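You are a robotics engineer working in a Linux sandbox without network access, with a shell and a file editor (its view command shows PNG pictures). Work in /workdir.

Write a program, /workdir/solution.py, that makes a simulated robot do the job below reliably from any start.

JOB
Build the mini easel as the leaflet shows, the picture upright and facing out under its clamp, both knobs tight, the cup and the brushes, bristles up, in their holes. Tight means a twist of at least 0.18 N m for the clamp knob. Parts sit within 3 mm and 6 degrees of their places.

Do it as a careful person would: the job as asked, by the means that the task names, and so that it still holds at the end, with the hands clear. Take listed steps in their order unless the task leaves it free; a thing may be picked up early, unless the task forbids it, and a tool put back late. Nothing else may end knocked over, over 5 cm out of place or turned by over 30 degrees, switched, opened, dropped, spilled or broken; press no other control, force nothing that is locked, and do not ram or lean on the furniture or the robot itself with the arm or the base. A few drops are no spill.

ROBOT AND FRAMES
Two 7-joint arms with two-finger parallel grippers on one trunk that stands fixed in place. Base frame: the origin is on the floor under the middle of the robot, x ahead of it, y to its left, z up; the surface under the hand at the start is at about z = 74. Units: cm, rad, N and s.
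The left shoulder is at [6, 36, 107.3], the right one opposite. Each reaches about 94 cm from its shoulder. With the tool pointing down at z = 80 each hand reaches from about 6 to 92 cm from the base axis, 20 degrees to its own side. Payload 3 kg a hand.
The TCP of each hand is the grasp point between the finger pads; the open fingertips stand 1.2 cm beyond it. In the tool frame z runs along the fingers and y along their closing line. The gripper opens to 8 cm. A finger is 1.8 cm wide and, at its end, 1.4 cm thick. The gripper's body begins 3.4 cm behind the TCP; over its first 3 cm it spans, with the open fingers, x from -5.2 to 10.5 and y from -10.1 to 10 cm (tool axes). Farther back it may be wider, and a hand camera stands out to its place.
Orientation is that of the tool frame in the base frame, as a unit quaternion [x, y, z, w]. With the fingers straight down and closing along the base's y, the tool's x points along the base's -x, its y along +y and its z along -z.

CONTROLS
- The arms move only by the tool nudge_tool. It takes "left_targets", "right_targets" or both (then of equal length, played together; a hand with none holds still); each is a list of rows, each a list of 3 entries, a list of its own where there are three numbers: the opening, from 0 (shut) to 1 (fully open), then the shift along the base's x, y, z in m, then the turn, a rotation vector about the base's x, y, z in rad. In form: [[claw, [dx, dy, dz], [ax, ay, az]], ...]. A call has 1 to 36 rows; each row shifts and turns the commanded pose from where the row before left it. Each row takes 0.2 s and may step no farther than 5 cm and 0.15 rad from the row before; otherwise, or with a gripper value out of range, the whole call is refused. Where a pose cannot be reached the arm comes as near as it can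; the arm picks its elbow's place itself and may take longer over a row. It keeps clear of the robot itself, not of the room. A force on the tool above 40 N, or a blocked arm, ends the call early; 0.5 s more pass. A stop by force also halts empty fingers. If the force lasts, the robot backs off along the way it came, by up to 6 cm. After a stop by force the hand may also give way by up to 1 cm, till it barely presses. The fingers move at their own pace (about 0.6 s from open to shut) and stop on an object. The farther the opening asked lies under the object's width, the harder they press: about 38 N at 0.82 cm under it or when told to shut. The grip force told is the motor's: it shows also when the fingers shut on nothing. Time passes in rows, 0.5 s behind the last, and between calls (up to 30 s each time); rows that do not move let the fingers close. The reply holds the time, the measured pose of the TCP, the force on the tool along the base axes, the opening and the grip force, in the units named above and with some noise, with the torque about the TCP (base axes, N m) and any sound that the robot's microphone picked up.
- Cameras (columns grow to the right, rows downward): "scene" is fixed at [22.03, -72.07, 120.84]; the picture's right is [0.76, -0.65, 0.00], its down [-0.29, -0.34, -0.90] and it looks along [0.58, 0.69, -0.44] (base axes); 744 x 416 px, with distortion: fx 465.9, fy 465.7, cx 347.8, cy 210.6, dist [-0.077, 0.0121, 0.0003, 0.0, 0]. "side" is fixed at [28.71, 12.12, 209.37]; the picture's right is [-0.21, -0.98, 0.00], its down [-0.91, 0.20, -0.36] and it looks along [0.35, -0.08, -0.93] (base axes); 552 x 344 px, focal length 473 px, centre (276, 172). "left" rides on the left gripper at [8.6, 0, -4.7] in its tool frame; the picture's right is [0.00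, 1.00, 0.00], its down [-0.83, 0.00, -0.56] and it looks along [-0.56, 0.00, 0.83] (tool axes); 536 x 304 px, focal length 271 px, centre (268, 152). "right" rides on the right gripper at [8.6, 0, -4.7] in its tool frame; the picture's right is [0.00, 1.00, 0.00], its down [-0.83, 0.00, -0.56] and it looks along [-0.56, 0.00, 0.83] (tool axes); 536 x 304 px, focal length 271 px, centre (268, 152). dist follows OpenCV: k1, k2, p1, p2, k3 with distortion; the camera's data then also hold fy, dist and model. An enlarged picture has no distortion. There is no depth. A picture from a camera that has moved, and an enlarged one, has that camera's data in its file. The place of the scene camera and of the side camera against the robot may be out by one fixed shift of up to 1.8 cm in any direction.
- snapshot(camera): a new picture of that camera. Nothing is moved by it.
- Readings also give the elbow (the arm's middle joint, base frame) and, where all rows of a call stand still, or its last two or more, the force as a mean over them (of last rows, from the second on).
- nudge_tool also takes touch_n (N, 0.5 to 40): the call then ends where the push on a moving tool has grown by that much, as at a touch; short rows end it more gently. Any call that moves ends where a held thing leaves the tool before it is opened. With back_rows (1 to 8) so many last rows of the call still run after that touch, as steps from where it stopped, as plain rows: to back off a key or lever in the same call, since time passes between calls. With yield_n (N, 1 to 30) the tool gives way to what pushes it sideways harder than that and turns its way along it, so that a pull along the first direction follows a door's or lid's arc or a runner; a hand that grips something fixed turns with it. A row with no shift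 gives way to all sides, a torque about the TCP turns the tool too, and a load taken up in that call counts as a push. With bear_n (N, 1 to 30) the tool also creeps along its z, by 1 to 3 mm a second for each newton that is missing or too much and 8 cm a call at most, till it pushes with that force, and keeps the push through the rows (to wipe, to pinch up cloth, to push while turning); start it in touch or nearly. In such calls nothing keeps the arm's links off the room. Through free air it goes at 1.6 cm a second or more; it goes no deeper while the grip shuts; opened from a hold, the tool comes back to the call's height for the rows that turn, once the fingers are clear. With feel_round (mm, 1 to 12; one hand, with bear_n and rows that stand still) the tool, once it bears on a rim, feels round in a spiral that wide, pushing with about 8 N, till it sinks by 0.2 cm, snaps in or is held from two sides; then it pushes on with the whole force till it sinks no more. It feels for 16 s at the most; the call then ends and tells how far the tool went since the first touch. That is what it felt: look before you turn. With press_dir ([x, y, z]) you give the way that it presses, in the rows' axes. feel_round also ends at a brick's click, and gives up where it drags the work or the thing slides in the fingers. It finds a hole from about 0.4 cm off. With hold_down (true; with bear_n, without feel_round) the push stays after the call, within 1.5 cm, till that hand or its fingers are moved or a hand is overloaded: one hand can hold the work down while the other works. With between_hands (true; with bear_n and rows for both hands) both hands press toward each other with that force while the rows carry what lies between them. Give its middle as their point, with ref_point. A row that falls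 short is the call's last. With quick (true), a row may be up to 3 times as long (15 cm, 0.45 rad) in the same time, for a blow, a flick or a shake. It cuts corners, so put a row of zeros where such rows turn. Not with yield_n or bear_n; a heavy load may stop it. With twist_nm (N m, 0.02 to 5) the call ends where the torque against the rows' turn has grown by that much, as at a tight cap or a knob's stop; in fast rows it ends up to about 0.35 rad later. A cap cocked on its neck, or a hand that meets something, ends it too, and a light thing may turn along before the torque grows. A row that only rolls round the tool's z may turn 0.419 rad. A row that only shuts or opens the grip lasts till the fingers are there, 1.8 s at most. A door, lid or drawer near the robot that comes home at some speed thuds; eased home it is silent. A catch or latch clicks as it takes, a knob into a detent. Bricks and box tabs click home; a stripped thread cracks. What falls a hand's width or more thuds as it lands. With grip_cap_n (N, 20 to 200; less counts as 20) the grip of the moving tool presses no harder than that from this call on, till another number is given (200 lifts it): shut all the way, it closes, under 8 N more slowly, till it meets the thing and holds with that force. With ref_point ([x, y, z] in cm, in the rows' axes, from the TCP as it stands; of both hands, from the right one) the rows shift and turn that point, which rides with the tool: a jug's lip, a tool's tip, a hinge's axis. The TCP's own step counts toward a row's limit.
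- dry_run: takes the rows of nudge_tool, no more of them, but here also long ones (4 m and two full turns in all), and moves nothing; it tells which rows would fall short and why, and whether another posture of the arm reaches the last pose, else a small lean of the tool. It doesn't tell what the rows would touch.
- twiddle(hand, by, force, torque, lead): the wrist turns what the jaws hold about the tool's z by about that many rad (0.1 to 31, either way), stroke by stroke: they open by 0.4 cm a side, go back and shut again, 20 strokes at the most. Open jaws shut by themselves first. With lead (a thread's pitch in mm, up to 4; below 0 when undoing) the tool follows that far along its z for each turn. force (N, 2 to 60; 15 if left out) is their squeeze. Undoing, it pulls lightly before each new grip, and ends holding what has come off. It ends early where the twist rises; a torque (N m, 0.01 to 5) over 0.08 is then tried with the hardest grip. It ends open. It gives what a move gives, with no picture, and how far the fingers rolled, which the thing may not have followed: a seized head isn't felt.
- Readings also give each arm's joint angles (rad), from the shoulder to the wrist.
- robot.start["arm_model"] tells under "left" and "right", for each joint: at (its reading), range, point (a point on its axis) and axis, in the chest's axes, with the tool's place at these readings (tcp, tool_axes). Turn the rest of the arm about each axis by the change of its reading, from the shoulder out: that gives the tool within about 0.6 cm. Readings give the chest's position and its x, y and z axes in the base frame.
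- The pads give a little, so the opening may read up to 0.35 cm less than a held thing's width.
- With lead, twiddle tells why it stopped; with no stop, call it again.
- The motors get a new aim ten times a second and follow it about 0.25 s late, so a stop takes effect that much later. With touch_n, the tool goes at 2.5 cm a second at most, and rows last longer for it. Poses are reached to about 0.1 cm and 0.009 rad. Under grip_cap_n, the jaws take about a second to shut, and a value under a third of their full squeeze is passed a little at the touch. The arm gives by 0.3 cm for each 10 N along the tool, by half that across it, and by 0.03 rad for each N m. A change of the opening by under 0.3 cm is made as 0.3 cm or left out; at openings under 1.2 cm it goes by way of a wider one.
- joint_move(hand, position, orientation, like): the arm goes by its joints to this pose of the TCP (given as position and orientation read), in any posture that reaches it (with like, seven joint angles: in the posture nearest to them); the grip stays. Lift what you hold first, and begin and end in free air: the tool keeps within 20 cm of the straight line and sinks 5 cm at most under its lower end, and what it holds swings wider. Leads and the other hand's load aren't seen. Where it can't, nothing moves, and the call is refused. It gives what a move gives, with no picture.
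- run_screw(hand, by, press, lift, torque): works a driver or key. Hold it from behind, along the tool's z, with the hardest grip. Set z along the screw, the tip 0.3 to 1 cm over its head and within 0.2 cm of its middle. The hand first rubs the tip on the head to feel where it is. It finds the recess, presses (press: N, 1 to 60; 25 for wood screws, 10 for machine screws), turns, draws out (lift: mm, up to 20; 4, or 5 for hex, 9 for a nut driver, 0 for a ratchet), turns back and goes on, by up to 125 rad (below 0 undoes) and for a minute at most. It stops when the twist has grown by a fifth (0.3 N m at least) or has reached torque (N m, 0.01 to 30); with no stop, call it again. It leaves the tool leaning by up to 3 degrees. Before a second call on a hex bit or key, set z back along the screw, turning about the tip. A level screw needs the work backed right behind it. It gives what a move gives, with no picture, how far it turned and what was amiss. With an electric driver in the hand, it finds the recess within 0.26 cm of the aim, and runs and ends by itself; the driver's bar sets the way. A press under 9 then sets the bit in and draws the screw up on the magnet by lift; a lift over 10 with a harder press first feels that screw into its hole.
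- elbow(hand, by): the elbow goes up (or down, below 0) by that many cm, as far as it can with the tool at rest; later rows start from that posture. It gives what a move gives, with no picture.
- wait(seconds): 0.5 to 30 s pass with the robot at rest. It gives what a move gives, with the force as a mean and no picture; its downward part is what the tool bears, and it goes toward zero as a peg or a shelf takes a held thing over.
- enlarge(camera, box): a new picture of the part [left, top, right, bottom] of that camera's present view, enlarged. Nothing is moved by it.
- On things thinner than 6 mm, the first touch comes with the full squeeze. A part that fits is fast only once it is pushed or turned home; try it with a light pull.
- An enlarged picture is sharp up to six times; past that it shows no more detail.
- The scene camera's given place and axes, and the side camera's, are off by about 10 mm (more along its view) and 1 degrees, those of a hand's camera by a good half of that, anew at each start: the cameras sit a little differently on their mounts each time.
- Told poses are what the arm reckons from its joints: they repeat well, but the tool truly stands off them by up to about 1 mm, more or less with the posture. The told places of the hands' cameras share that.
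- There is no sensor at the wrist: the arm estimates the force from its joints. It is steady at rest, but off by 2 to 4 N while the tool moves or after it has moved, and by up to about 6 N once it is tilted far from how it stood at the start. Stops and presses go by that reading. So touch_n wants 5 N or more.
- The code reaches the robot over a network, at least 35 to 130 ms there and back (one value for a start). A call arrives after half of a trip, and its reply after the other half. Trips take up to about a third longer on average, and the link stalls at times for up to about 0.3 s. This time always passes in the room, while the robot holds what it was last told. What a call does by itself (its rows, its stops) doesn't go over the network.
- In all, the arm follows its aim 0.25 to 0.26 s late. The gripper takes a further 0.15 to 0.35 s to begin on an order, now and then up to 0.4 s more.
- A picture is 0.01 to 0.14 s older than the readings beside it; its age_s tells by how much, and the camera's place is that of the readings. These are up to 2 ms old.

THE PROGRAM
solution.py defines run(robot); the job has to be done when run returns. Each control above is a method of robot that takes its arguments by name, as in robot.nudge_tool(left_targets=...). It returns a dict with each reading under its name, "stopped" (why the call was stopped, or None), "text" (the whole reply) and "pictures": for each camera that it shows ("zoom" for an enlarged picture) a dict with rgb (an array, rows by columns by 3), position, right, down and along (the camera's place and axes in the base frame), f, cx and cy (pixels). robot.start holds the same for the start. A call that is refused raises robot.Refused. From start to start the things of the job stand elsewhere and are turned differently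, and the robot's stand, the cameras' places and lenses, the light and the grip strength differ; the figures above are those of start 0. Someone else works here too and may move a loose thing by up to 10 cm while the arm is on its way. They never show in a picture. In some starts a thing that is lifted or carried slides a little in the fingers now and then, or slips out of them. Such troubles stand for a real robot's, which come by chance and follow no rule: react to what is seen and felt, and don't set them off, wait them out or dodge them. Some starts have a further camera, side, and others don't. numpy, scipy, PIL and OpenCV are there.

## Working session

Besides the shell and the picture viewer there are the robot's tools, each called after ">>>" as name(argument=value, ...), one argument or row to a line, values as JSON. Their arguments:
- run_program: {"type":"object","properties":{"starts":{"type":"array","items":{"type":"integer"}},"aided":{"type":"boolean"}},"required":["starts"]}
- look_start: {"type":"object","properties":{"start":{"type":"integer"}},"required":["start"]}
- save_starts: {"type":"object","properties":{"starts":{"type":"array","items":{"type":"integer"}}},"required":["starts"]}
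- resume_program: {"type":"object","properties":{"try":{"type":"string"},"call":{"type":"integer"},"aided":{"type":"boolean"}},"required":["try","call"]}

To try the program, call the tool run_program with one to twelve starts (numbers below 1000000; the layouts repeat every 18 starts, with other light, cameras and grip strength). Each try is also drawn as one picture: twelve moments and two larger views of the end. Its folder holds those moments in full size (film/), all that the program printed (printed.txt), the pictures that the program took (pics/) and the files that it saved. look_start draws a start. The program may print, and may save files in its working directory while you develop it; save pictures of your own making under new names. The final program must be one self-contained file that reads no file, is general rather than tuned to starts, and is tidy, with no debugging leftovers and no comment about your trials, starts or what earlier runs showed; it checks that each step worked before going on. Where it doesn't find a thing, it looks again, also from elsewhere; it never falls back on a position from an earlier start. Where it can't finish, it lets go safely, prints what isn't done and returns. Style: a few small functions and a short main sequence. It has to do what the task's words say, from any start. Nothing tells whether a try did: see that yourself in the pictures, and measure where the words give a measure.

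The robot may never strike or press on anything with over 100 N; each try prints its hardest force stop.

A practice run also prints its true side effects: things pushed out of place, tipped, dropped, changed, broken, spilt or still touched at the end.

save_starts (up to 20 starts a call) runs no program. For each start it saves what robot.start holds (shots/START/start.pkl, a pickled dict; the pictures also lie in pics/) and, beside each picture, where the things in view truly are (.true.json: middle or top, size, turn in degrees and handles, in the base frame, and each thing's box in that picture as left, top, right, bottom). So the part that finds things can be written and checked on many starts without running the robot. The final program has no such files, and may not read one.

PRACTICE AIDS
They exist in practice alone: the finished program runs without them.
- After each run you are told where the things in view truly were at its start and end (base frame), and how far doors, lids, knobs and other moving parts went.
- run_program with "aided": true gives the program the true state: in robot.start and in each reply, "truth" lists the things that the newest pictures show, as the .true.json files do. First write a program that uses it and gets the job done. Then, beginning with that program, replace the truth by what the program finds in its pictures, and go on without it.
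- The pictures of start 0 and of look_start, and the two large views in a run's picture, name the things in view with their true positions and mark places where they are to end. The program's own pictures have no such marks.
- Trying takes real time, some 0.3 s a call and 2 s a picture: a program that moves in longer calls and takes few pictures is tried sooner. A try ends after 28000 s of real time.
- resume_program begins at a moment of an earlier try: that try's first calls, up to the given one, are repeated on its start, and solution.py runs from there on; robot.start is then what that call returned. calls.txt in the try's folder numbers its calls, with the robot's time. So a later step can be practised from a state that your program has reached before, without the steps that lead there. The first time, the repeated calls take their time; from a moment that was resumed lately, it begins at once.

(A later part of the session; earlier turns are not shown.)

```bash
cd /workdir && cat src/1_shapes.py src/2_vision.py
```

```text
"""Builds the mini easel with two arms and their hand cameras.

Lengths are in cm, poses are 4 x 4 matrices in the robot's base frame. Every part has an
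edge model that is fitted to the pictures: on the table, in the fingers and in its seat.
"""
from collections import namedtuple
from contextlib import suppress
from functools import cache
from itertools import islice, product

import cv2
import numpy as np
from numpy import pi
from numpy.linalg import inv, norm
from scipy.ndimage import map_coordinates
from scipy.spatial.transform import Rotation


class Trouble(Exception):
    """A step did not work."""


# ---------------------------------------------------------------- frames

def frame(at=(0, 0, 0), turn=(0, 0, 0)):
    """A pose from a place and a rotation vector, or many from rows of them."""
    pose = np.tile(np.eye(4), (*np.broadcast(at, turn).shape[:-1], 1, 1))
    pose[..., :3, :3] = Rotation.from_rotvec(turn).as_matrix()
    pose[..., :3, 3] = at
    return pose


def shift(x=0.0, y=0.0, z=0.0):
    return frame((x, y, z))


def turned(x=0.0, y=0.0, z=0.0):
    return frame(turn=(x, y, z))


def apply(pose, points):
    return np.asarray(points, float) @ pose[:3, :3].T + pose[:3, 3]


def apply_each(poses, points):
    return points @ poses[:, :3, :3].swapaxes(1, 2) + poses[:, None, :3, 3]


def turn_of(pose):
    return Rotation.from_matrix(pose[:3, :3]).as_rotvec()


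def unit(vectors):
    return vectors / (norm(vectors, axis=-1, keepdims=True) + 1e-12)


def dot(a, b):
    return (a * b).sum(-1, keepdims=True)


def heading(pose):
    return np.arctan2(pose[1, 0], pose[0, 0])


def tilt(pose):
    return np.arccos(np.clip(pose[2, 2], -1, 1))


def wrap(angle):
    return (angle + pi) % (2 * pi) - pi


def gap(a, b):
    """Distance and angle between two poses."""
    return norm(a[:3, 3] - b[:3, 3]), norm(turn_of(inv(a) @ b))


def box_distance(local, box):
    box = np.array(box, "f4")
    return np.sqrt(sum(np.maximum(abs(local[..., i] - box[i].mean()) - np.ptp(box[i]) / 2, 0) ** 2
                       for i in range(3)).min(-1))


DOWN = np.diag([-1.0, 1.0, -1.0, 1.0])


def tool_at(point, yaw=0.0, lean=0.0):
    """Fingers down at a point; a positive lean swings their tips away from the camera."""
    return frame(point, (0, 0, yaw)) @ turned(y=-lean) @ DOWN


# ---------------------------------------------------------------- the parts

class Shape:
    """Points on a part's edges (for the pictures), its convex solids, and points on its skin."""

    def __init__(self, spacing=0.25):
        self.spacing = spacing
        self.edge, self.way, self.skin = np.zeros((3, 0, 3))
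        self.solids, self.corners, self.tubes = [], [], []

    def line(self, a, b):
        a, b = np.asarray(a, float), np.asarray(b, float)
        count = int(np.clip(norm(b - a) / self.spacing, 2, 36))
        self.edge = np.vstack([self.edge, np.linspace(a, b, count + 2)[1:-1]])
        self.way = np.vstack([self.way, np.tile((b - a) / norm(b - a), (count, 1))])

    def loop(self, corners):
        for a, b in zip(corners, np.roll(corners, -1, 0)):
            self.line(a, b)
        return self

    def square(self, middle, width, pose=np.eye(4)):
        return self.loop(apply(pose, np.c_[polygon(4, width / 2 ** 0.5, pi / 4), np.zeros(4)] + middle))

    def ring(self, middle, radius):
        spokes = np.pad(polygon(int(np.clip(50 * radius, 16, 48)), 1.0), ((0, 0), (0, 1)))
        self.edge = np.vstack([self.edge, middle + radius * spokes])
        self.way = np.vstack([self.way, np.cross([0, 0, 1], spokes)])
        return self

    def prism(self, outline, z, pose=np.eye(4), edges="low top side"):
        low, top = (apply(pose, np.c_[outline, np.full(len(outline), h)]) for h in z)
        for name, corners in (("low", low), ("top", top)):
            if name in edges:
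                self.loop(corners)
        if "side" in edges:
            for a, b in zip(low, top):
                self.line(a, b)
        up, after = pose[:3, 2], np.roll(low, -1, 0)
        out = np.cross(after - low, up)
        out /= norm(out, axis=1)[:, None]
        self.solids.append((np.vstack([out, up, -up]), np.r_[(out * low).sum(1), up @ top[0], -up @ low[0]]))
        self.corners.append(np.vstack([low, top]))
        rim = np.vstack([np.linspace(a, b, int(norm(b - a) / 1.5) + 1, endpoint=False) for a, b in zip(low, after)])
        levels = np.linspace(0, z[1] - z[0], int((z[1] - z[0]) / 1.5) + 2)
        lid = top.mean(0) + (rim[::3] - low.mean(0)) / 2
        self.skin = np.vstack([self.skin, lid] + [rim + h * up for h in levels])
        return self

    def box(self, x, y, z, pose=np.eye(4), edges="low top side"):
        return self.prism([(x[1], y[1]), (x[0], y[1]), (x[0], y[0]), (x[1], y[0])], z, pose, edges)

    def tube(self, radius, z):
        """A round piece; one that tapers has two radii."""
        self.tubes.append((np.resize(radius, 2), z))
        return self.prism(polygon(12, np.min(radius)), z, edges="")

    @property
    def bounds(self):
        return np.c_[self.skin.min(0), self.skin.max(0)]

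    @property
    def middle(self):
        return self.bounds.mean(1)

    @property
    def core(self):
        """Points a little under the skin."""
        return self.skin - np.clip(self.skin - self.middle, -0.3, 0.3)

    def holds(self, points):
        return np.any([(points @ normals.T < offsets).all(1) for normals, offsets in self.solids], axis=0)

    def outline(self, eye):
        """Edge points and their directions as seen from eye, with the flanks of round pieces."""
        points, ways = [self.edge], [self.way]
        for (radii, (low, top)), side in product(self.tubes, (1, -1)):
            level = radii[0] + (radii[1] - radii[0]) * (eye[2] - low) / (top - low)
            angle = np.arctan2(eye[1], eye[0]) + side * np.arccos(np.clip(level / (norm(eye[:2]) + 1e-9), -0.99, 0.99))
            a, b = np.c_[radii[:, None] * polygon(1, 1, angle), (low, top)]
            points.append(np.linspace(a, b, int((top - low) / self.spacing) + 2)[1:-1])
            ways.append(np.tile(unit(b - a), (len(points[-1]), 1)))
        return np.vstack(points), np.vstack(ways)

    def hides(self, points, eye, swell=-0.03):
        hidden = np.zeros(len(points), bool)
        for normals, offsets in self.solids:
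            slope = (eye - points) @ normals.T + 1e-12
            meets = (offsets + swell - points @ normals.T) / slope
            hidden |= np.where(slope < 0, meets, 0).max(1) < np.where(slope > 0, meets, 1).min(1)
        return hidden


def polygon(corners, radius, start=0.0):
    angles = start + np.arange(corners) * 2 * pi / corners
    return radius * np.c_[np.cos(angles), np.sin(angles)]


def both(half):
    return -half, half


# Each part's origin is the middle of its underside; x runs along it and y toward its back.
BLOCK = frame((0, 3.365, 5.11), (-np.radians(10), 0, 0))   # top of the base's leaning socket block
RISER = BLOCK @ shift(z=-3.6)                               # midway between the posts' feet
TRAY = 3.35
CUP_HOLE = shift(6.2, -5.96, TRAY)
BRUSH_HOLES = shift(-8.0, -5.96, TRAY), shift(-3.5, -5.96, TRAY)
POST_X = -6.0, 6.0
POST_WOOD, POST_TIP = 20.7, 22.62
LEDGE_HOLES, CLAMP_HOLES = 1.0, 0.85
# The gripper's body and camera in the tool frame.
HAND = [(both(2.0), both(10.2), (-6, -3.4)), (both(2.7), both(10.4), (-11, -6)), (both(4.6), both(10.2), (-15, -11)),
        ((-5.2, 0), both(1.6), (-8.6, -4.2)), ((7.3, 11.3), both(1.5), (-8.4, -4.0)), ((2, 9), both(0.6), (-10.2, -6.6))]


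def make_shapes():
    base = Shape(0.3).box(both(10), both(8.75), (0.3, 1.3))
    base.box(both(10), (-8.75, -3.27), (1.3, TRAY), edges="top side")
    base.box(both(8.5), both(1.7), (-3.5, 0), BLOCK, edges="top side").ring(CUP_HOLE[:3, 3], 2.06)
    ledge = Shape().box(both(8.5), both(2.6), (0, 1.2)).box(both(8.5), (-2.6, -2.02), (1.2, 1.88), edges="top side")
    clamp = Shape().box(both(8.5), both(2.55), (0.5, 1.7))
    for lip in ((-2.55, -2.05), (2.05, 2.55)):
        clamp.box(both(8.5), lip, (0, 0.5), edges="low side")
    rail = Shape().box(both(8.5), both(1.2), (0, 1.2))
    for x, hole in zip(POST_X, BRUSH_HOLES):
        base.square((x, 0, -0.02), 1.63, BLOCK).ring(hole[:3, 3], 0.63)
        ledge.square((x, LEDGE_HOLES, 1.18), 1.69).square((x, LEDGE_HOLES, 0.02), 1.8)
        clamp.square((x, CLAMP_HOLES, 1.68), 1.69).square((x, CLAMP_HOLES, 0.52), 1.8)
        rail.ring((x, 0, 1.2), 0.53).ring((x, 0, 0), 0.53)
    post = Shape(0.12).box(both(0.8), both(0.8), (0.2, 20.1), edges="low side").square((0, 0, POST_WOOD), 1.24)
    for x, y in product((-1, 1), repeat=2):
        post.line((0.8 * x, 0.8 * y, 20.1), (0.62 * x, 0.62 * y, POST_WOOD))
    post.box(both(0.6), both(0.6), (20.1, POST_WOOD), edges="").tube(0.29, (POST_WOOD, POST_TIP - 0.1))
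    post.ring((0, 0, POST_WOOD), 0.29).ring((0, 0, POST_TIP), 0.19)
    stand = Shape().box(both(6), both(3.5), (0, 0.6))
    for wall in ((-2.1, -0.9), (0.9, 2.1)):
        stand.box(both(6), wall, (0.6, 2.6), edges="top side")
    knob = Shape(0.15).prism(polygon(10, 1.4), (0.6, 1.9), edges="low top").tube(0.8, (0, 0.6))
    knob.ring((0, 0, 1.9), 0.33).ring((0, 0, 0), 0.33).ring((0, 0, 0), 0.8)
    brush = Shape(0.2).ring((0, 0, 0), 0.32).ring((0, 0, 9.55), 0.49).ring((0, 0, 11.3), 0.49)
    profile = np.array([(0.32, 0), (0.59, 0.3), (0.59, 8.6), (0.49, 9.55), (0.49, 11.3), (0.55, 12.15), (0.12, 13.6)])
    for ends in zip(profile, profile[1:]):
        brush.tube(*np.transpose(ends))
    hand = Shape().tube(4.7, (-26, -15)).box(both(0.95), both(4.5), (-3.4, 1.2))
    for box in HAND:
        hand.box(*box)
    return dict(
        base=base, ledge=ledge, clamp=clamp, rail=rail, post=post, stand=stand, knob=knob, brush=brush, hand=hand,
        spacer=Shape(0.15).box(both(1.5), both(1.5), (0, 2.2)).square((0, 0, 2.18), 1.8).square((0, 0, 0.02), 1.8),
        cup=Shape(0.15).tube(2.0, (0, 4.8)).ring((0, 0, 4.8), 2.0).ring((0, 0, 4.8), 1.79).ring((0, 0, 0.1), 2.0),
        canvas=Shape().box(both(7.5), both(0.8), (0, 11)),
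        rack=Shape(0.3).box(both(10), both(3.5), (0, 3)),
        leaflet=Shape(1.0).box(both(21), (0, 0.1), (0, 29.7), turned(x=-0.47)).box(both(21), (3, 20), (0, 1), edges=""))


SHAPES = make_shapes()
NOWHERE = shift(x=-1000)


class Part:
    """A thing on the table. It rides with its holder: another part, a hand or nothing."""

    def __init__(self, kind, pose=NOWHERE, seat=None):
        self.kind, self.shape, self.seat = kind, SHAPES[kind], seat
        self.holder, self.offset, self.last = None, pose, pose
        self.home = pose, None

    def put(self, pose, holder=None):
        """Notes where the part is now; one that is lost remembers where it last was."""
        if self.offset is not NOWHERE:
            self.last = self.pose
        self.holder, self.offset = holder, inv(holder.pose) @ pose if holder else pose

    @property
    def pose(self):
        return self.holder.pose @ self.offset if self.holder else self.offset

    @property
    def skin(self):
        return apply(self.pose, self.shape.skin)

    @property
    def middle(self):
        return apply(self.pose, self.shape.middle)

    @property
    def fallen(self):
        return tilt(self.pose) > 0.3

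    def distance(self, points):
        """How near these points come to the box around the part."""
        return box_distance(apply(inv(self.pose), points), self.shape.bounds)


# ---------------------------------------------------------------- fitting shapes to pictures

SHIFTS = np.array([step for step in product(range(-6, 7), repeat=2) if norm(step) <= 6]) / 6


def camera_pose(picture):
    axes = np.array([picture["right"], picture["down"], picture["along"]]).T
    return frame(picture["position"], Rotation.from_matrix(axes).as_rotvec())


def framed(camera, lens, points):
    focal, centre, size = lens
    seen = apply(inv(camera), points)
    pixels = focal * seen[:, :2] / np.maximum(seen[:, 2:], 1e-3) + centre
    return (seen[:, 2] > 1) & (pixels > 3).all(1) & (pixels < size - 4).all(1)


def outlines(parts):
    return [(part.shape, part.pose) for part in parts]


def hidden(points, camera, blockers, swell=-0.03):
    behind = np.zeros(len(points), bool)
    for shape, pose in blockers:
        behind |= shape.hides(apply(inv(pose), points), apply(inv(pose), camera[:3, 3]), swell)
    return behind


class View:
    """A picture of a hand's camera with the tool's pose at that moment."""

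    def __init__(self, arm, picture):
        self.arm, self.rgb, self.focal = arm, picture["rgb"], picture["f"]
        self.centre = np.array([picture["cx"], picture["cy"]]) - 0.5
        self.tool = camera_pose(picture) @ inv(arm.told_mount)
        self.tool[:3, 3] = arm.pose[:3, 3]
        self.fingers = finger_shape(arm.width)
        self.image = cv2.GaussianBlur(np.sqrt(self.rgb.astype("f4") / 255), (0, 0), 0.7)

    @property
    def camera(self):
        return self.tool @ self.arm.mount

    def pixels(self, seen):
        return self.focal * seen[..., :2] / np.maximum(seen[..., 2:], 1e-3) + self.centre

    def sample(self, image, pixels):
        pixels = pixels.astype("f4")
        return cv2.remap(image, pixels[..., 0], pixels[..., 1], cv2.INTER_LINEAR, borderMode=cv2.BORDER_REPLICATE)

    def shows(self, points, blockers=()):
        """Which of these points lie in the picture with nothing known in front of them."""
        free = framed(self.camera, (self.focal, self.centre, np.array(self.rgb.shape[1::-1])), points)
        free[free] = ~hidden(points[free], self.camera, [(self.fingers, self.tool), *blockers])
        return free

    def nearest_edges(self, pixels, normals, reach):
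        """Offset along each normal to a colour edge within reach, and that edge's strength.

        The points first vote for a common shift, so that they don't each take the edge next to theirs.
        """
        steps = np.arange(-np.ceil(reach) - 2, np.ceil(reach) + 2.1, 0.5)
        lines = pixels[:, None] + steps[:, None] * normals[:, None]
        along = normals[:, None, ::-1] * (1, -1)
        profile = sum(self.sample(self.image, lines + k * along) for k in (-2, 0, 2)) / 3
        slope, steps = norm(profile[:, 4:] - profile[:, :-4], axis=2), steps[3:-3]
        before, here, after = slope[:, :-2], slope[:, 1:-1], slope[:, 2:]
        rows, offsets = np.arange(len(pixels)), reach * SHIFTS @ normals.T
        support = cv2.dilate(np.sqrt(here), np.ones((1, 1 + 2 * int(reach / 5))))
        votes = support[rows, np.clip(2 * (offsets - steps[0]) + 0.5, 0, len(steps) - 1).astype(int)].sum(1)
        common = offsets[np.argmax(votes * (1 - 0.05 * norm(SHIFTS, axis=1)))]
        merit = np.sqrt(here) * np.exp(-2 * ((steps - common[:, None]) / reach) ** 2) * ((here >= after) & (here > before))
        best = rows, merit.argmax(1)
        fine = 0.25 * (before - after)[best] / np.minimum((before - 2 * here + after)[best], -1e-9)
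        return steps[best[1]] + np.clip(fine, -0.5, 0.5), here[best] * (merit[best] > 0)


def finger_shape(width):
    fingers = Shape()
    for y in ((width / 2 + 0.1, width / 2 + 2.1), (-width / 2 - 2.1, -width / 2 - 0.1)):
        fingers.box(both(1.1), y, (-3.4, 1.35), edges="")
    return fingers


def match_edges(view, shape, pose, reach, blockers):
    """For the visible edge points: place, the direction in space that the picture measures, miss and weight."""
    camera = view.camera
    points, ways = shape.outline(apply(inv(pose), camera[:3, 3]))
    points, ways = apply(pose, points), ways @ pose[:3, :3].T
    free = view.shows(points, [(shape, pose), *blockers])
    if free.sum() < 4:
        return None
    points, ways = points[free], ways[free]
    seen = apply(inv(camera), points)
    pixels = view.pixels(seen)
    along = view.pixels(apply(inv(camera), points + 0.01 * ways)) - pixels
    normals = along[:, ::-1] * (-1, 1) / (norm(along, axis=1)[:, None] + 1e-9)
    window = max(2.0, reach * view.focal / np.median(seen[:, 2]))
    miss, strength = view.nearest_edges(pixels, normals, window)
    slope = view.focal / seen[:, 2:] * np.c_[normals, -(normals * seen[:, :2]).sum(1) / seen[:, 2]]
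    unit = window / 3
    return points, slope @ camera[:3, :3].T / unit, miss / unit, np.clip((strength - 0.015) / 0.05, 0, 1)


def levers(points, slopes, pivot):
    """How the measured misses change when the points shift and turn with the pivot frame."""
    local = slopes @ pivot[:3, :3]
    return np.c_[local, np.cross(apply(inv(pivot), points), local)]


FLAT = (1, 1, 0, 0, 0, 0.3)                         # freedom of a part that lies on the table
MOUNT_PLAY = (1, 1, 1, 0.02, 0.02, 0.02)


def fit(shape, pose, views, play=FLAT, reach=0.6, pivot=None, blockers=(), calibrate=False):
    """Moves pose till the shape's edges lie on those in the views; gives it with the match of each edge point.

    play is the doubt in the three shifts and turns of the pivot frame. With calibrate, the
    camera's seat on its hand is fitted as well.
    """
    pivot = pose if pivot is None else pivot
    stiffness = 1 / (np.r_[play, np.multiply(MOUNT_PLAY, calibrate)] + 1e-6) ** 2
    total = np.zeros(12)
    for window in np.geomspace(reach, 0.06, 8):
        found = [(v, match_edges(v, shape, pose, window, blockers)) for v in views]
        found = [(np.c_[levers(*m[:2], pivot), -levers(*m[:2], v.camera)], m[2], m[3]) for v, m in found if m]
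        if not found:
            return pose, np.zeros(1)
        jacobian, miss, weight = (np.concatenate(column) for column in zip(*found))
        step = np.zeros(12)
        for _ in range(8):
            trust = 0.1 * weight / (1 + (miss - jacobian @ step) ** 2) ** 2
            step = np.linalg.solve(jacobian.T @ (jacobian * trust[:, None]) + np.diag(stiffness),
                                   jacobian.T @ (trust * miss) - stiffness * total)
        total += step
        moved = pivot @ frame(step[:3], step[3:6])
        pose, pivot = moved @ inv(pivot) @ pose, moved
        if calibrate:
            views[0].arm.mount = views[0].arm.mount @ frame(step[6:9], step[9:])
    return pose, weight * (abs(miss - jacobian @ step) < 2)
```

```bash
cd /workdir && cat src/3_arm.py
```

```text
# ---------------------------------------------------------------- the arms

UPPER_ARM, FOREARM, WRIST_BACK, WRIST_OUT = 32.66, 39.28, 20.7, 8.8
SHORT = "out of reach"
Skeleton = namedtuple("Skeleton", "elbow wrist twist ease")
BERTH = 3.0                                         # room that a travelling arm likes to have


def finger_boxes(opening):
    return [(both(0.95), sorted(side * (opening / 2 + np.array(y))), z)
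            for side in (1, -1) for y, z in (((0, 1.5), (-1, 1.2)), ((0, 2.6), (-3.4, -1)))]


def link_distance(points, a, b):
    """Least distance of the points from each of the lines a to b."""
    offset, line = points - a[:, None].astype("f4"), (b - a).astype("f4")[:, None]
    share = np.clip((offset * line).sum(2) / (line ** 2).sum(2), 0, 1)
    return norm(offset - share[..., None] * line, axis=2).min(1)


class Arm:
    """One arm: its readings, its commanded pose, its camera, and where it can go."""

    def __init__(self, robot, name, bench):
        self.robot, self.name, self.bench, self.side = robot, name, bench, 1 if name == "left" else -1
        start, picture = robot.start, robot.start["pictures"][name]
        model = start["arm_model"][name]
        self.shoulder = np.add(model["point"][0], start["chest position"])
        self.mid_twist = self.side * np.mean(model["range"][6])
        tool = frame(np.add(model["tcp"], start["chest position"]),
                     Rotation.from_matrix(np.transpose(model["tool_axes"])).as_rotvec())
        self.told_mount = inv(tool) @ camera_pose(picture)
        self.mount = self.told_mount.copy()
        self.lens = picture["f"], np.array([picture["cx"], picture["cy"]]), np.array(picture["rgb"].shape[1::-1])
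        self.read(start)
        self.aim, self.claw, self.hand, self.plain_joints = self.pose, 1.0, Part("hand"), self.joints
        self.hand.put(self.pose, self)

    def read(self, reply):
        self.pose = frame(reply[self.name + "_position"],
                          Rotation.from_quat(reply[self.name + "_orientation"]).as_rotvec())
        self.width, self.joints = reply[self.name + "_gripper_width"], list(reply[self.name + "_joint angles"])
        return reply

    @property
    def load(self):
        return next((part for part in self.bench.parts if part.holder is self), None)

    @property
    def partner(self):
        return self.bench.arms[self.name == "left"]

    @property
    def empty(self):
        return self.width < 0.3

    def bearing(self, point):
        return np.arctan2(*(point - self.shoulder)[1::-1])

    def skeleton(self, tools):
        """Elbow, wrist and the wrist's twist at these tool poses, and their ease: over 0 is in reach, 1 is comfortable."""
        along = tools[:, :3, 2]
        hub = tools[:, :3, 3] - WRIST_BACK * along
        ahead = (hub - self.shoulder) * (1, 1, 0)
        out = ahead = unit(ahead - dot(ahead, along) * along)
        for _ in range(2):
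            wrist = hub - WRIST_OUT * out
            span, ray = norm(wrist - self.shoulder, axis=1), unit(wrist - self.shoulder)
            up = unit((0, 0, 1) - ray[:, 2:] * ray)
            dip = np.arccos(np.clip((FOREARM ** 2 + span ** 2 - UPPER_ARM ** 2) / (2 * FOREARM * span), -1, 1))[:, None]
            elbow = wrist - FOREARM * (np.cos(dip) * ray - np.sin(dip) * up)
            forearm = np.cos(dip + 0.21) * ray - np.sin(dip + 0.21) * up
            bend = dot(forearm, ahead)
            out = unit(forearm - dot(forearm, along) * along + np.maximum(0, 0.2 - bend) * ahead)
        twist = wrap(np.arctan2(-dot(out, tools[:, :3, 1]), -dot(out, tools[:, :3, 0]))[:, 0] - self.mid_twist)
        ease = [(71 - span) / 4, (span - 17) / 12, (bend[:, 0] + 0.55) / 0.9, (2.6 - abs(twist)) / 0.5]
        return Skeleton(elbow, wrist, twist + self.mid_twist, np.min(ease, axis=0))

    def room(self, tools, parts, opening, load=None):
        """The arm's least distance from these parts, the table, the wall and the end of its reach at each tool pose."""
        tools = np.asarray(tools)
        points = np.vstack([part.skin for part in parts] + [NOWHERE[:3, 3]]).astype("f4")
        elbow, wrist, _, ease = self.skeleton(tools)
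        bulge = 7.5 * self.side * unit(np.cross(tools[:, :3, 2], tools[:, :3, 3] - wrist))
        room = [15 * ease, link_distance(points, wrist, elbow) - 7,
                link_distance(points, wrist + bulge, (wrist + bulge + elbow) / 2) - 5.5,
                link_distance(points, *(tools[:, :3, 3] - back * tools[:, :3, 2] for back in (15, 26))) - 4.7]
        near = (points > tools[:, :3, 3].min(0) - 28).all(1) & (points < tools[:, :3, 3].max(0) + 28).all(1)
        points = np.vstack([points[near], points[-1]])
        bodies = [(tools, HAND, 1), (tools, finger_boxes(opening), 15)]
        if load:
            bodies.append((tools @ load.offset, [load.shape.bounds], 1))
        for poses, boxes, low_scale in bodies:
            local = (points - poses[:, None, :3, 3].astype("f4")) @ poses[:, :3, :3].astype("f4")
            room += [box_distance(local, box) for box in boxes]
            corners = apply_each(poses, np.vstack([list(product(*box)) for box in boxes]))
            room += [(corners[..., 2].min(1) - self.bench.table) * low_scale, self.bench.wall - corners[..., 0].max(1)]
        return np.min(room, axis=0)

    def split(self, pose):
        """A pose as place, tilt and yaw, the yaw within the range of the wrist."""
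        tilt = unit(np.cross([0, 0, -1], pose[:3, 2])) * np.arccos(np.clip(-pose[2, 2], -1, 1))
        middle = self.bearing(pose[:3, 3]) + self.skeleton(pose[None]).twist[0]
        return np.r_[pose[:3, 3], tilt, middle + wrap(heading(turned(*-tilt) @ pose @ DOWN) - middle)]

    def path(self, start, goals, step, gentle=True):
        """Poses along straight legs through the goals; gentle legs begin and end slowly."""
        poses = []
        for a, b in zip(map(self.split, [start, *goals]), map(self.split, goals)):
            count = max(norm((b - a)[:3]) / step, (norm((b - a)[3:6]) + abs(b - a)[6]) / 0.13, 0.1)
            shares = np.linspace(0, 1, int(np.ceil(count * (1.5 if gentle else 1))) + 1)[1:, None]
            shares = shares ** 2 * (3 - 2 * shares) if gentle else shares
            poses += [frame(p[:3], p[3:6]) @ turned(z=p[6]) @ DOWN for p in a + shares * (b - a)]
        return poses

    def route(self, goal):
        """Way points to a goal that keep the arm and its load clear of everything."""
        start, load, dice = self.aim, self.load, np.random.default_rng(0)
        others = self.bench.others(load) + [self.partner.hand]
        routes = [[goal]]
        for height in max(start[2, 3], goal[2, 3]) + np.array([0, 5, 10, 16, 24]):
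            routes.append([shift(z=height - end[2, 3]) @ end for end in (start, goal)] + [goal])
        for _ in range(40):
            routes.append([shift(*dice.uniform((-25, -12, 0), (3, 12, 25))) @ end for end in (start, goal)] + [goal])
        ends = self.room([start, goal], others, self.width, load)
        least, escape = 0.7 * np.clip(ends.min(), 0.2, 1.5), 2 * (ends[0] < 0.2)
        best, best_squeeze = None, np.inf
        for route in routes:
            room = self.room(self.path(start, route, 2.0, gentle=False), others, self.width, load)
            squeeze = (np.maximum(0, BERTH - room) ** 2).sum()
            if room[escape:].min(initial=least) >= least and squeeze < best_squeeze - 1:
                best, best_squeeze = route, squeeze
            if best_squeeze < 1 + 6 * np.maximum(0, BERTH - room[[0, -1]]).sum() ** 2:
                break
        if best is None:
            raise Trouble(f"no clear way for the {self.name} hand")
        return best

    def rows(self, poses):
        return {self.name + "_targets": [[self.claw, ((b - a)[:3, 3] / 100).tolist(), turn_of(b @ inv(a)).tolist()]
                                         for a, b in zip([self.aim] + poses, poses)]}

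    def play(self, poses, **options):
        """Sends the tool through these poses; gives the reason if the call was stopped."""
        for first in range(0, len(poses), 36):
            batch = poses[first:first + 36]
            stopped = self.read(self.robot.nudge_tool(**self.rows(batch), **options))["stopped"]
            off = gap(self.pose, batch[-1])
            self.aim = self.pose if stopped or off[0] > 0.2 or off[1] > 0.015 else batch[-1]
            if stopped or off[0] > 1 or off[1] > 0.05:
                return stopped or SHORT
        return None

    def go(self, *goals, step=1.5, or_short=False):
        """Goes straight through the goals; tells whether it arrived, if it may fall short."""
        stopped = self.play(self.path(self.aim, goals, step))
        if stopped and not (or_short and stopped == SHORT):
            raise Trouble(f"the {self.name} hand did not arrive: {stopped}")
        return not stopped

    def unwind(self):
        """Brings wound-up joints back to a plain posture; high over the table, since the tool swings meanwhile."""
        high = shift(z=max(0, self.bench.table + 45 - self.aim[2, 3])) @ self.aim
        self.go(*self.route(high), step=3.0, or_short=True)
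        with suppress(self.robot.Refused):
            self.read(self.robot.joint_move(hand=self.name, position=high[:3, 3].tolist(), like=self.plain_joints,
                                            orientation=Rotation.from_matrix(high[:3, :3]).as_quat().tolist()))
        self.aim = self.pose

    def travel(self, goal):
        """Goes round everything to a goal, elbow high: one that has drifted aside winds up the shoulder."""
        (distance, angle), step = gap(self.aim, goal), 3.0 if self.load else 4.0
        if distance > 15 or angle > 0.3:
            self.robot.elbow(hand=self.name, by=20)
        if abs(self.joints[0]) > 2.4 and distance > 15 or not self.go(*self.route(goal), step=step, or_short=True):
            self.unwind()
            self.go(*self.route(goal), step=step)
        self.rest()

    def feel(self, goal, force=8):
        """Goes slowly toward a goal till it touches; tells whether it did."""
        return bool(self.play(self.path(self.aim, [goal], 0.25, gentle=False), touch_n=force))

    def bring(self, seat, force=8):
        """Shifts the load's origin to a seat's without turning; tells whether it touched on the way."""
        touched = self.feel(shift(*(seat - self.load.pose)[:3, 3]) @ self.aim, force)
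        self.rest()
        return touched

    def grip(self, width, **options):
        self.claw = float(np.clip(width / 8, 0, 1))
        self.play([self.aim], **options)

    def rest(self, seconds=0.5):
        self.read(self.robot.wait(seconds=seconds))

    def park(self):
        self.travel(tool_at((38, 48 * self.side, self.bench.table + 38)))

    def look(self, points=None, margin=1.0):
        """A picture of the resting hand's camera, enlarged to show these points."""
        if points is None:
            return View(self, self.robot.snapshot(camera=self.name)["pictures"][self.name])
        focal, centre, size = self.lens
        seen = apply(inv(self.pose @ self.mount), points)
        pixels = np.clip(focal * seen[:, :2] / np.maximum(seen[:, 2:], 1) + centre, 0, size)
        span = np.ptp(pixels, axis=0) + 2 * margin * focal / max(seen[:, 2].mean(), 1)
        half = size / 2 * np.clip((span / size).max(), 1 / 6, 1)
        middle = np.clip((pixels.min(0) + pixels.max(0)) / 2, half, size - half)
        box = np.r_[middle - half, middle + half].tolist()
        return View(self, self.robot.enlarge(camera=self.name, box=box)["pictures"]["zoom"])

    def sees(self, tool, points, blockers):
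        """The share of the points that the camera would see from a tool pose."""
        camera, blockers = tool @ self.mount, [(finger_shape(self.width), tool), *blockers]
        return np.mean(framed(camera, self.lens, points) & ~hidden(points, camera, blockers))

    def vantage(self, point, distance, yaw, lean):
        """The tool pose from which the camera looks straight at a point."""
        tool = tool_at((0, 0, 0), yaw, lean)
        return shift(*(point - apply(tool @ self.mount, (0, 0, distance)))) @ tool
```

```bash
cd /workdir && cat src/4_find.py
```

```text
# ---------------------------------------------------------------- finding things

# Colours as log(red / green), log(blue / green) and log(green), less those of the table top.
PALETTE = [("table", 0, 0, 0), ("table", 0, 0, -0.45), ("red", 0.95, 0.1, -1.1), ("blue", -0.1, 0.65, -0.95),
           ("wood", 0.4, -0.17, 0.2), ("wood", 0.53, -0.3, 0), ("wood", 0.57, -0.38, -0.45),
           ("dark", 0.42, -0.02, -0.35), ("dark", 0.54, -0.11, -0.6), ("dark", 0.42, -0.15, -1.25),
           ("black", 0.21, 0.15, -0.6), ("black", 0.22, 0.1, -1.2), ("white", 0.21, 0.12, 0.4), ("white", 0.2, 0.06, 0)]
# What each thing shows from above: patches as colour, middle, and half length and width (or a radius).
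PATCHES = dict(
    base=[("wood", (0, 0, 2.2), (10, 8.75))],
    rack=[("black", (0, 0, 2.4), (10, 3.5)), ("wood", (-7.5, 0, 13), (0.8,)), ("wood", (-2, 0, 13), (0.8,))],
    stand=[("black", (0, -2.2, 1.2), (6, 1.3)), ("white", (0, 0, 11.2), (7.5, 0.8))],
    leaflet=[("white", (0, 2.5, 0.3), (21, 2.5)), ("white", (0, 6, 11), (20, 2)), ("table", (0, -1.2, 0), (21, 1.2)),
             ("table", (-22.5, 0, 0), (1.2, 2)), ("table", (22.5, 0, 0), (1.2, 2))],
    ledge=[("wood", (0, 0, 1.2), (8.5, 2.6))],
    clamp=[("dark", (0, 0, 1.2), (8.5, 2.55))],
    rail=[("wood", (0, 0, 1.2), (8.5, 1.2))],
    cup=[("red", (0, 0, 2.4), (2.0,))],
    spacer=[("dark", (0, 0, 1.2), (1.5, 1.5))],
    knob=[("black", (0, 0, 1.2), (1.4,))])
COLOURS = dict({kind: patches[0][0] for kind, patches in PATCHES.items()}, post="wood", canvas="white", brush="blue")
FACES = frame(turn=pi / 2 * np.array([(0, 0, 0), (2, 0, 0), (1, 0, 0), (-1, 0, 0), (0, 1, 0), (0, -1, 0)]))
TURNS = dict(base=4, ledge=2, clamp=2, spacer=3)    # ways round that only the edges tell apart
CELL = 0.4
GRID = np.stack(np.meshgrid(np.arange(16, 120, CELL), np.arange(-72, 72, CELL), indexing="ij"), -1)


def tones(view):
    red, green, blue = np.log(cv2.GaussianBlur(view.rgb.astype("f4"), (0, 0), 0.8) + 4).transpose(2, 0, 1)
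    return np.dstack([red - green, blue - green, green])


def table_tone(views):
    """The colour of the green top in one camera's pictures."""
    seen = np.vstack([tones(view)[::4, ::4].reshape(-1, 3) for view in views])
    greenness = -seen[:, 0] - seen[:, 1]
    return np.median(seen[greenness > np.percentile(greenness, 65)], axis=0)


def mean_under(layer, stencil):
    return cv2.filter2D(layer, -1, stencil / stencil.sum())


class Survey:
    """Several views of the table, sorted by colour and laid over each other at any height."""

    def __init__(self, bench, views):
        self.bench, self.views, self.labels, self.open = bench, views, [], []
        for view in views:
            tone = tones(view) - table_tone([v for v in views if v.arm is view.arm])
            self.labels.append(np.argmin([norm((tone - entry[1:]) * (1, 1, 0.25), axis=2) for entry in PALETTE], 0))
            self.open.append(1 - covered(view, [(view.fingers, view.tool)]))
        self.green = self.layer("table", 0)[0]
        _, areas, sizes, _ = cv2.connectedComponentsWithStats((self.green > 0.5).astype("u1"))
        rim = cv2.convexHull(np.argwhere(areas == 1 + sizes[1:, 4].argmax())[:, ::-1].astype("i4"))
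        self.top = cv2.erode(cv2.fillConvexPoly(np.zeros_like(self.green), rim, 1), np.ones((7, 7)))

    def blank(self, parts):
        """From now on, leaves out the pixels that these parts cover."""
        self.open = [mask * (1 - covered(view, outlines(parts))) for view, mask in zip(self.views, self.open)]

    def vote(self, images, points):
        """Given an image for each view, their mean at the places where these points show."""
        total, count = 0, 0.3
        for view, image, mask in zip(self.views, images, self.open):
            pixels = view.pixels(apply(inv(view.camera), points)).astype("f4")
            total += cv2.remap(image * mask, pixels, None, cv2.INTER_LINEAR)
            count += cv2.remap(mask, pixels, None, cv2.INTER_LINEAR)
        return total / count

    def showing(self, colour):
        return [np.array([entry[0] == colour for entry in PALETTE], "f4")[label] for label in self.labels]

    def layer(self, colour, height):
        """For each cell at this height, the share of the views that show the colour, and anything but table."""
        points = np.dstack([GRID, np.full(GRID.shape[:2], self.bench.table + height)])
        return self.vote(self.showing(colour), points), self.vote([1 - bare for bare in self.showing("table")], points)

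    def matches(self, kind):
        """The best poses for a thing's patches to show their colour, with bare table around it. A holder may be empty by now."""
        patches = PATCHES[kind][:1 if self.bench.begun and kind != "leaflet" else None]
        layers = [self.layer(colour, middle[2]) for colour, middle, _ in patches]
        span = int(max(norm(middle[:2]) + norm(half) for _, middle, half in patches) / CELL) + 5
        offsets = np.moveaxis(np.mgrid[-span:span + 1, -span:span + 1, :1], 0, -1)[:, :, 0] * CELL
        best, best_yaw = np.zeros((2, *GRID.shape[:2]), "f4")
        for yaw in np.linspace(-pi, pi, 4 * (span // 2), endpoint=False):
            local = [(abs(apply(turned(z=-yaw), offsets) - middle)[..., :2], half) for _, middle, half in patches]
            outside = [(at - half).max(2) if len(half) == 2 else norm(at, axis=2) - half for at, half in local]
            shown = [mean_under(layer[0] * self.top, cells < 0) for layer, cells in zip(layers, outside)]
            score = np.prod(np.maximum(shown, 0), axis=0) ** (1 / len(shown))
            score -= 0.8 * (kind != "leaflet") * mean_under(layers[0][1], abs(outside[0] - 1.2) < 0.6)
            best_yaw[score > best] = yaw
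            best = np.maximum(best, score)
        peaks = np.argwhere((best > max(0.25, 0.75 * best.max())) & (best == cv2.dilate(best, np.ones((9, 9)))))
        found = [(best[i, j], frame((*GRID[i, j], self.bench.table), (0, 0, best_yaw[i, j]))) for i, j in peaks]
        return sorted(found, key=lambda entry: -entry[0])[:3]

    def refine(self, part, pose, reach, around):
        """Fits a part's edges in each of its three best views; gives the best pose and the mean match."""
        points = apply(pose, part.shape.skin[::4])
        views = sorted(self.views, key=lambda v: norm((v.camera - pose)[:3, 3]) - 60 * v.shows(points, around).mean())
        fits = [fit(part.shape, pose, [view], FLAT, reach, frame(points.mean(0)), around) for view in views[:3]]
        return max(fits, key=lambda entry: entry[1].sum())[0], np.concatenate([match for _, match in fits]).mean()

    def locate(self, part, around):
        """Puts an upright part where its colours and edges are, if there is such a place."""
        turns = np.linspace(0, 2 * pi, TURNS.get(part.kind, 1), endpoint=False)
        fits = [(*self.refine(part, pose @ turned(z=turn), 3.0 if part.kind == "leaflet" else 1.0, around), score)
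                for score, pose in self.matches(part.kind) for turn in turns]
        pose, match, score = max(fits, key=lambda entry: entry[1] + entry[2], default=(NOWHERE, 0, 0))
        part.put(pose if match > 0.4 else NOWHERE)

    def evidence(self, part):
        """Images that speak for a part where its colour shows, the more if unexplained, and against it on bare table."""
        alike = outlines(other for other in self.bench.others(part)
                         if COLOURS[other.kind] == COLOURS[part.kind] or other.kind == "leaflet")
        return [0.1 + shown * (0.9 - 0.5 * covered(view, alike)) - 2 * bare
                for view, shown, bare in zip(self.views, self.showing(COLOURS[part.kind]), self.showing("table"))]

    def support(self, images, points):
        """How much the evidence speaks for these points; little under the table."""
        return self.vote(images, points) - 3 * np.maximum(0, self.bench.table - points[..., 2])

    def cloud(self, images, part, ruled_out):
        """Points, on the table or on known things, that mark the likeliest place for a lost part."""
        bench, dice, count, radius = self.bench, self.bench.dice, 30000, np.ptp(part.shape.bounds, axis=1).max() / 2
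        skins = np.vstack([part.skin for part in bench.parts if part.offset is not NOWHERE])
        points = np.stack([np.c_[dice.choice(GRID[bench.bare > 0], count), bench.table + dice.uniform(0.3, 3, count)],
                           dice.choice(skins, count) + dice.normal(0, 1.5, (count, 3))])
        strength = (self.support(images, points) - np.maximum(0, norm(points - part.last[:3, 3], axis=2) - 40) / 50
                    - 3 * (norm(points[:, :, None] - ruled_out, axis=3).min(2) < 2 + radius))
        best = np.argsort(-strength, axis=None)[:400]
        points, weight = points.reshape(-1, 3)[best], np.exp(10 * strength.ravel()[best])
        together = norm(points[:, None] - points, axis=2) < 1 + radius
        weight *= together[np.argmax(together @ weight)]
        return dice.choice(points, (count, 6), p=weight / weight.sum()).mean(1)

    def guesses(self, part, ruled_out):
        """Different poses of a lost part, on any face, at the place where the views speak most for it."""
        dice, images = self.bench.dice, self.evidence(part)
        core = dice.permutation(part.shape.core - part.shape.middle)[:48]
        count = len(cloud := self.cloud(images, part, ruled_out))
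        poses = (frame(cloud, dice.normal(0, 0.3, (count, 3)) * dice.integers(2, size=(count, 1)))
                 @ frame(turn=dice.uniform(-pi, pi, (count, 1)) * (0, 0, 1)) @ dice.choice(FACES, count)
                 @ frame(dice.choice(core, count) * dice.random((count, 1)) ** 3))
        poses = poses[np.argsort(-self.support(images, apply_each(poses, core)).clip(0).mean(1))[:300]]
        scores = np.full(300, -9.0)
        for step in np.r_[0, np.geomspace(1.2, 0.2, 80)]:
            at, turn = dice.normal(0, step, (2, 300, 3)) * (dice.random((2, 300, 3)) < 0.35)
            others = poses @ frame(at, 0.1 * turn)
            new = self.support(images, apply_each(others, core)).mean(1)
            poses[new > scores], scores = others[new > scores], np.maximum(new, scores)
        return distinct(part, poses[np.argsort(-scores)] @ frame(-part.shape.middle))


def distinct(part, poses):
    """Those of the poses near the first that look different from all before them."""
    found, points = [], part.shape.skin[::5]
    for pose in poses:
        alike = apply_each(pose @ twins(part), points)
        near = norm(apply(pose, part.shape.middle) - apply(poses[0], part.shape.middle)) < 5
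        if near and all(norm(alike - apply(other, points), axis=2).max(1).min() > 0.9 for other in found):
            found.append(pose)
    return found[:30]


def covered(view, things):
    mask = np.zeros(view.rgb.shape[:2], "f4")
    for shape, pose in things:
        for corners in shape.corners:
            seen = apply(inv(view.camera) @ pose, corners)
            if seen[:, 2].min() > 1:
                rim = cv2.convexHull(view.pixels(seen).round().astype("i4"))
                cv2.polylines(cv2.fillConvexPoly(mask, rim, 1), [rim], True, 1, 4)
    return mask


def shifted_holder(holder):
    """The pose of a holder that was sought anew: it has not been turned round, and if it is hidden it has not moved."""
    if holder.offset is NOWHERE:
        return holder.last
    return holder.pose @ turned(z=pi * (holder.kind != "leaflet" and gap(holder.pose, holder.last)[1] > pi / 2))


def blooms(views, canvas):
    """How much strong colour the upper part of the canvas's front shows: a posy does, its stems or a back don't."""
    points = apply(canvas, list(product(np.linspace(-6, 6, 25), [-0.85], np.linspace(6, 9.5, 8))))
    shares = [0]
    for view in views:
        if view.shows(points, [(SHAPES["canvas"], canvas)]).mean() > 0.9:
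            tone = view.sample(tones(view), view.pixels(apply(inv(view.camera), points))[None])[0, :, :2]
            shares.append(np.mean(norm(tone - np.median(tone, axis=0), axis=1) > 0.3))
    return max(shares)


def hollow(views, cup):
    """How much the views speak for the cup's mouth being at this end: it is dark within a bright rim."""
    rings = apply(cup, [np.c_[polygon(24, radius), np.full(24, 4.8)] for radius in (1.3, 1.8, 1.9, 2.0)])
    reds = [view.sample(view.image, view.pixels(apply(inv(view.camera), rings)))[..., 0]
            for view in views if view.shows(rings[0], [(SHAPES["cup"], cup)]).all()]
    return sum(np.median(red[1:].max(0) / red[0]) - 1.1 for red in reds)


def right_way_round(part, pose, views):
    """Of the poses with the same outline, the one that the part's looks speak for."""
    looks = dict(canvas=blooms, cup=hollow).get(part.kind, lambda *_: 0)
    flips = frame(part.shape.middle, pi * np.eye(4, 3, -1)) @ frame(-part.shape.middle)
    return max(pose @ flips, key=lambda flipped: looks(views, flipped))


# ---------------------------------------------------------------- the bench

# The leaflet's order, with each part's seat on the base.
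SEATS = [("base", np.eye(4)), *(("post", RISER @ shift(x)) for x in POST_X[::-1]),
         *(("spacer", RISER @ shift(x, 0, 3.6)) for x in POST_X), ("ledge", RISER @ shift(0, -LEDGE_HOLES, 5.8)),
         ("canvas", RISER @ shift(0, -1.75, 7.0)), ("clamp", RISER @ shift(0, -CLAMP_HOLES, 17.5)),
         ("rail", RISER @ shift(0, 0, POST_WOOD)), *(("knob", RISER @ shift(x, 0, 21.9)) for x in POST_X),
         ("cup", CUP_HOLE @ shift(z=-1.95)), *(("brush", hole @ shift(z=-1.95)) for hole in BRUSH_HOLES)]
LOOKOUTS = (36, 40, -0.4), (56, 44, -0.2), (74, 36, -0.15), (69, 9, -0.15), (52, 4, -0.3), (36, 12, -0.4)


class Bench:
    """The table, the things on it and the two arms."""

    def __init__(self, robot):
        self.table, self.wall, self.bare = 74.0, 92.0, None
        self.dice = np.random.default_rng(0)
        self.job = [Part(kind, seat=seat) for kind, seat in SEATS]
        self.fixtures = rack, stand, _ = [Part(kind) for kind in ("rack", "stand", "leaflet")]
        self.parts, self.base = self.job + self.fixtures, self.job[0]
        for part, x in zip(self.all("post") + self.all("brush"), (-7.5, -2, 3, 7.5)):
            part.put(rack.pose @ shift(x, 0, 0.4), rack)
        self.all("canvas")[0].put(stand.pose @ shift(z=0.6), stand)
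        self.arms = [Arm(robot, name, self) for name in ("left", "right")]
        self.busy, self.begun = self.arms[0], False

    @property
    def missing(self):
        return [part for kind in COLOURS for part in self.all(kind) if part.offset is NOWHERE and kind != "leaflet"]

    def all(self, kind):
        return [part for part in self.parts if part.kind == kind]

    def others(self, *parts):
        return [part for part in self.parts if part not in parts]

    def use(self, arm):
        """Only one arm is over the table at a time, unless the other holds something out to it."""
        if self.busy is not arm and not self.busy.load:
            self.busy.park()
        self.busy = arm

    def look_around(self, stray=0.0):
        views = []
        for arm in (self.busy, self.busy.partner):
            self.use(arm)
            for x, y, lean in LOOKOUTS + stray * self.dice.uniform(-1, 1, (len(LOOKOUTS), 3)) * (4, 6, 0.1):
                with suppress(Trouble):
                    arm.travel(tool_at((x, y * arm.side, self.table + 38), 0, lean))
                    views.append(arm.look())
        return views

    def find_all(self, views):
        """Checks that each loose thing is where it was, and seeks those that are not and cannot have fallen.

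        A base that has moved may lie askew on something: its place is only noted for a closer look.
        """
        survey = Survey(self, views)
        loose = [part for kind in COLOURS for part in self.all(kind) if part.holder is None]
        for part in loose:
            pose, match = survey.refine(part, part.pose, 1.0, outlines(self.others(part)))
            part.put(pose if match > 0.6 else NOWHERE)
        for part in loose:
            if part.offset is NOWHERE and not (self.begun and part in self.job[1:]):
                survey.blank(self.parts)
                survey.locate(part, outlines(self.others(part)))
                if self.begun:
                    part.put(NOWHERE if part is self.base else shifted_holder(part))
        if not self.begun:
            survey.blank(self.parts)
            clutter = cv2.morphologyEx(1.0 * (survey.layer("table", 0)[1] > 0.6), cv2.MORPH_OPEN, np.ones((3, 3)))
            self.bare = cv2.distanceTransform((survey.top > clutter).astype("u1"), cv2.DIST_L2, 5) * CELL
            self.wall = GRID[survey.top > 0, 0].max()
```

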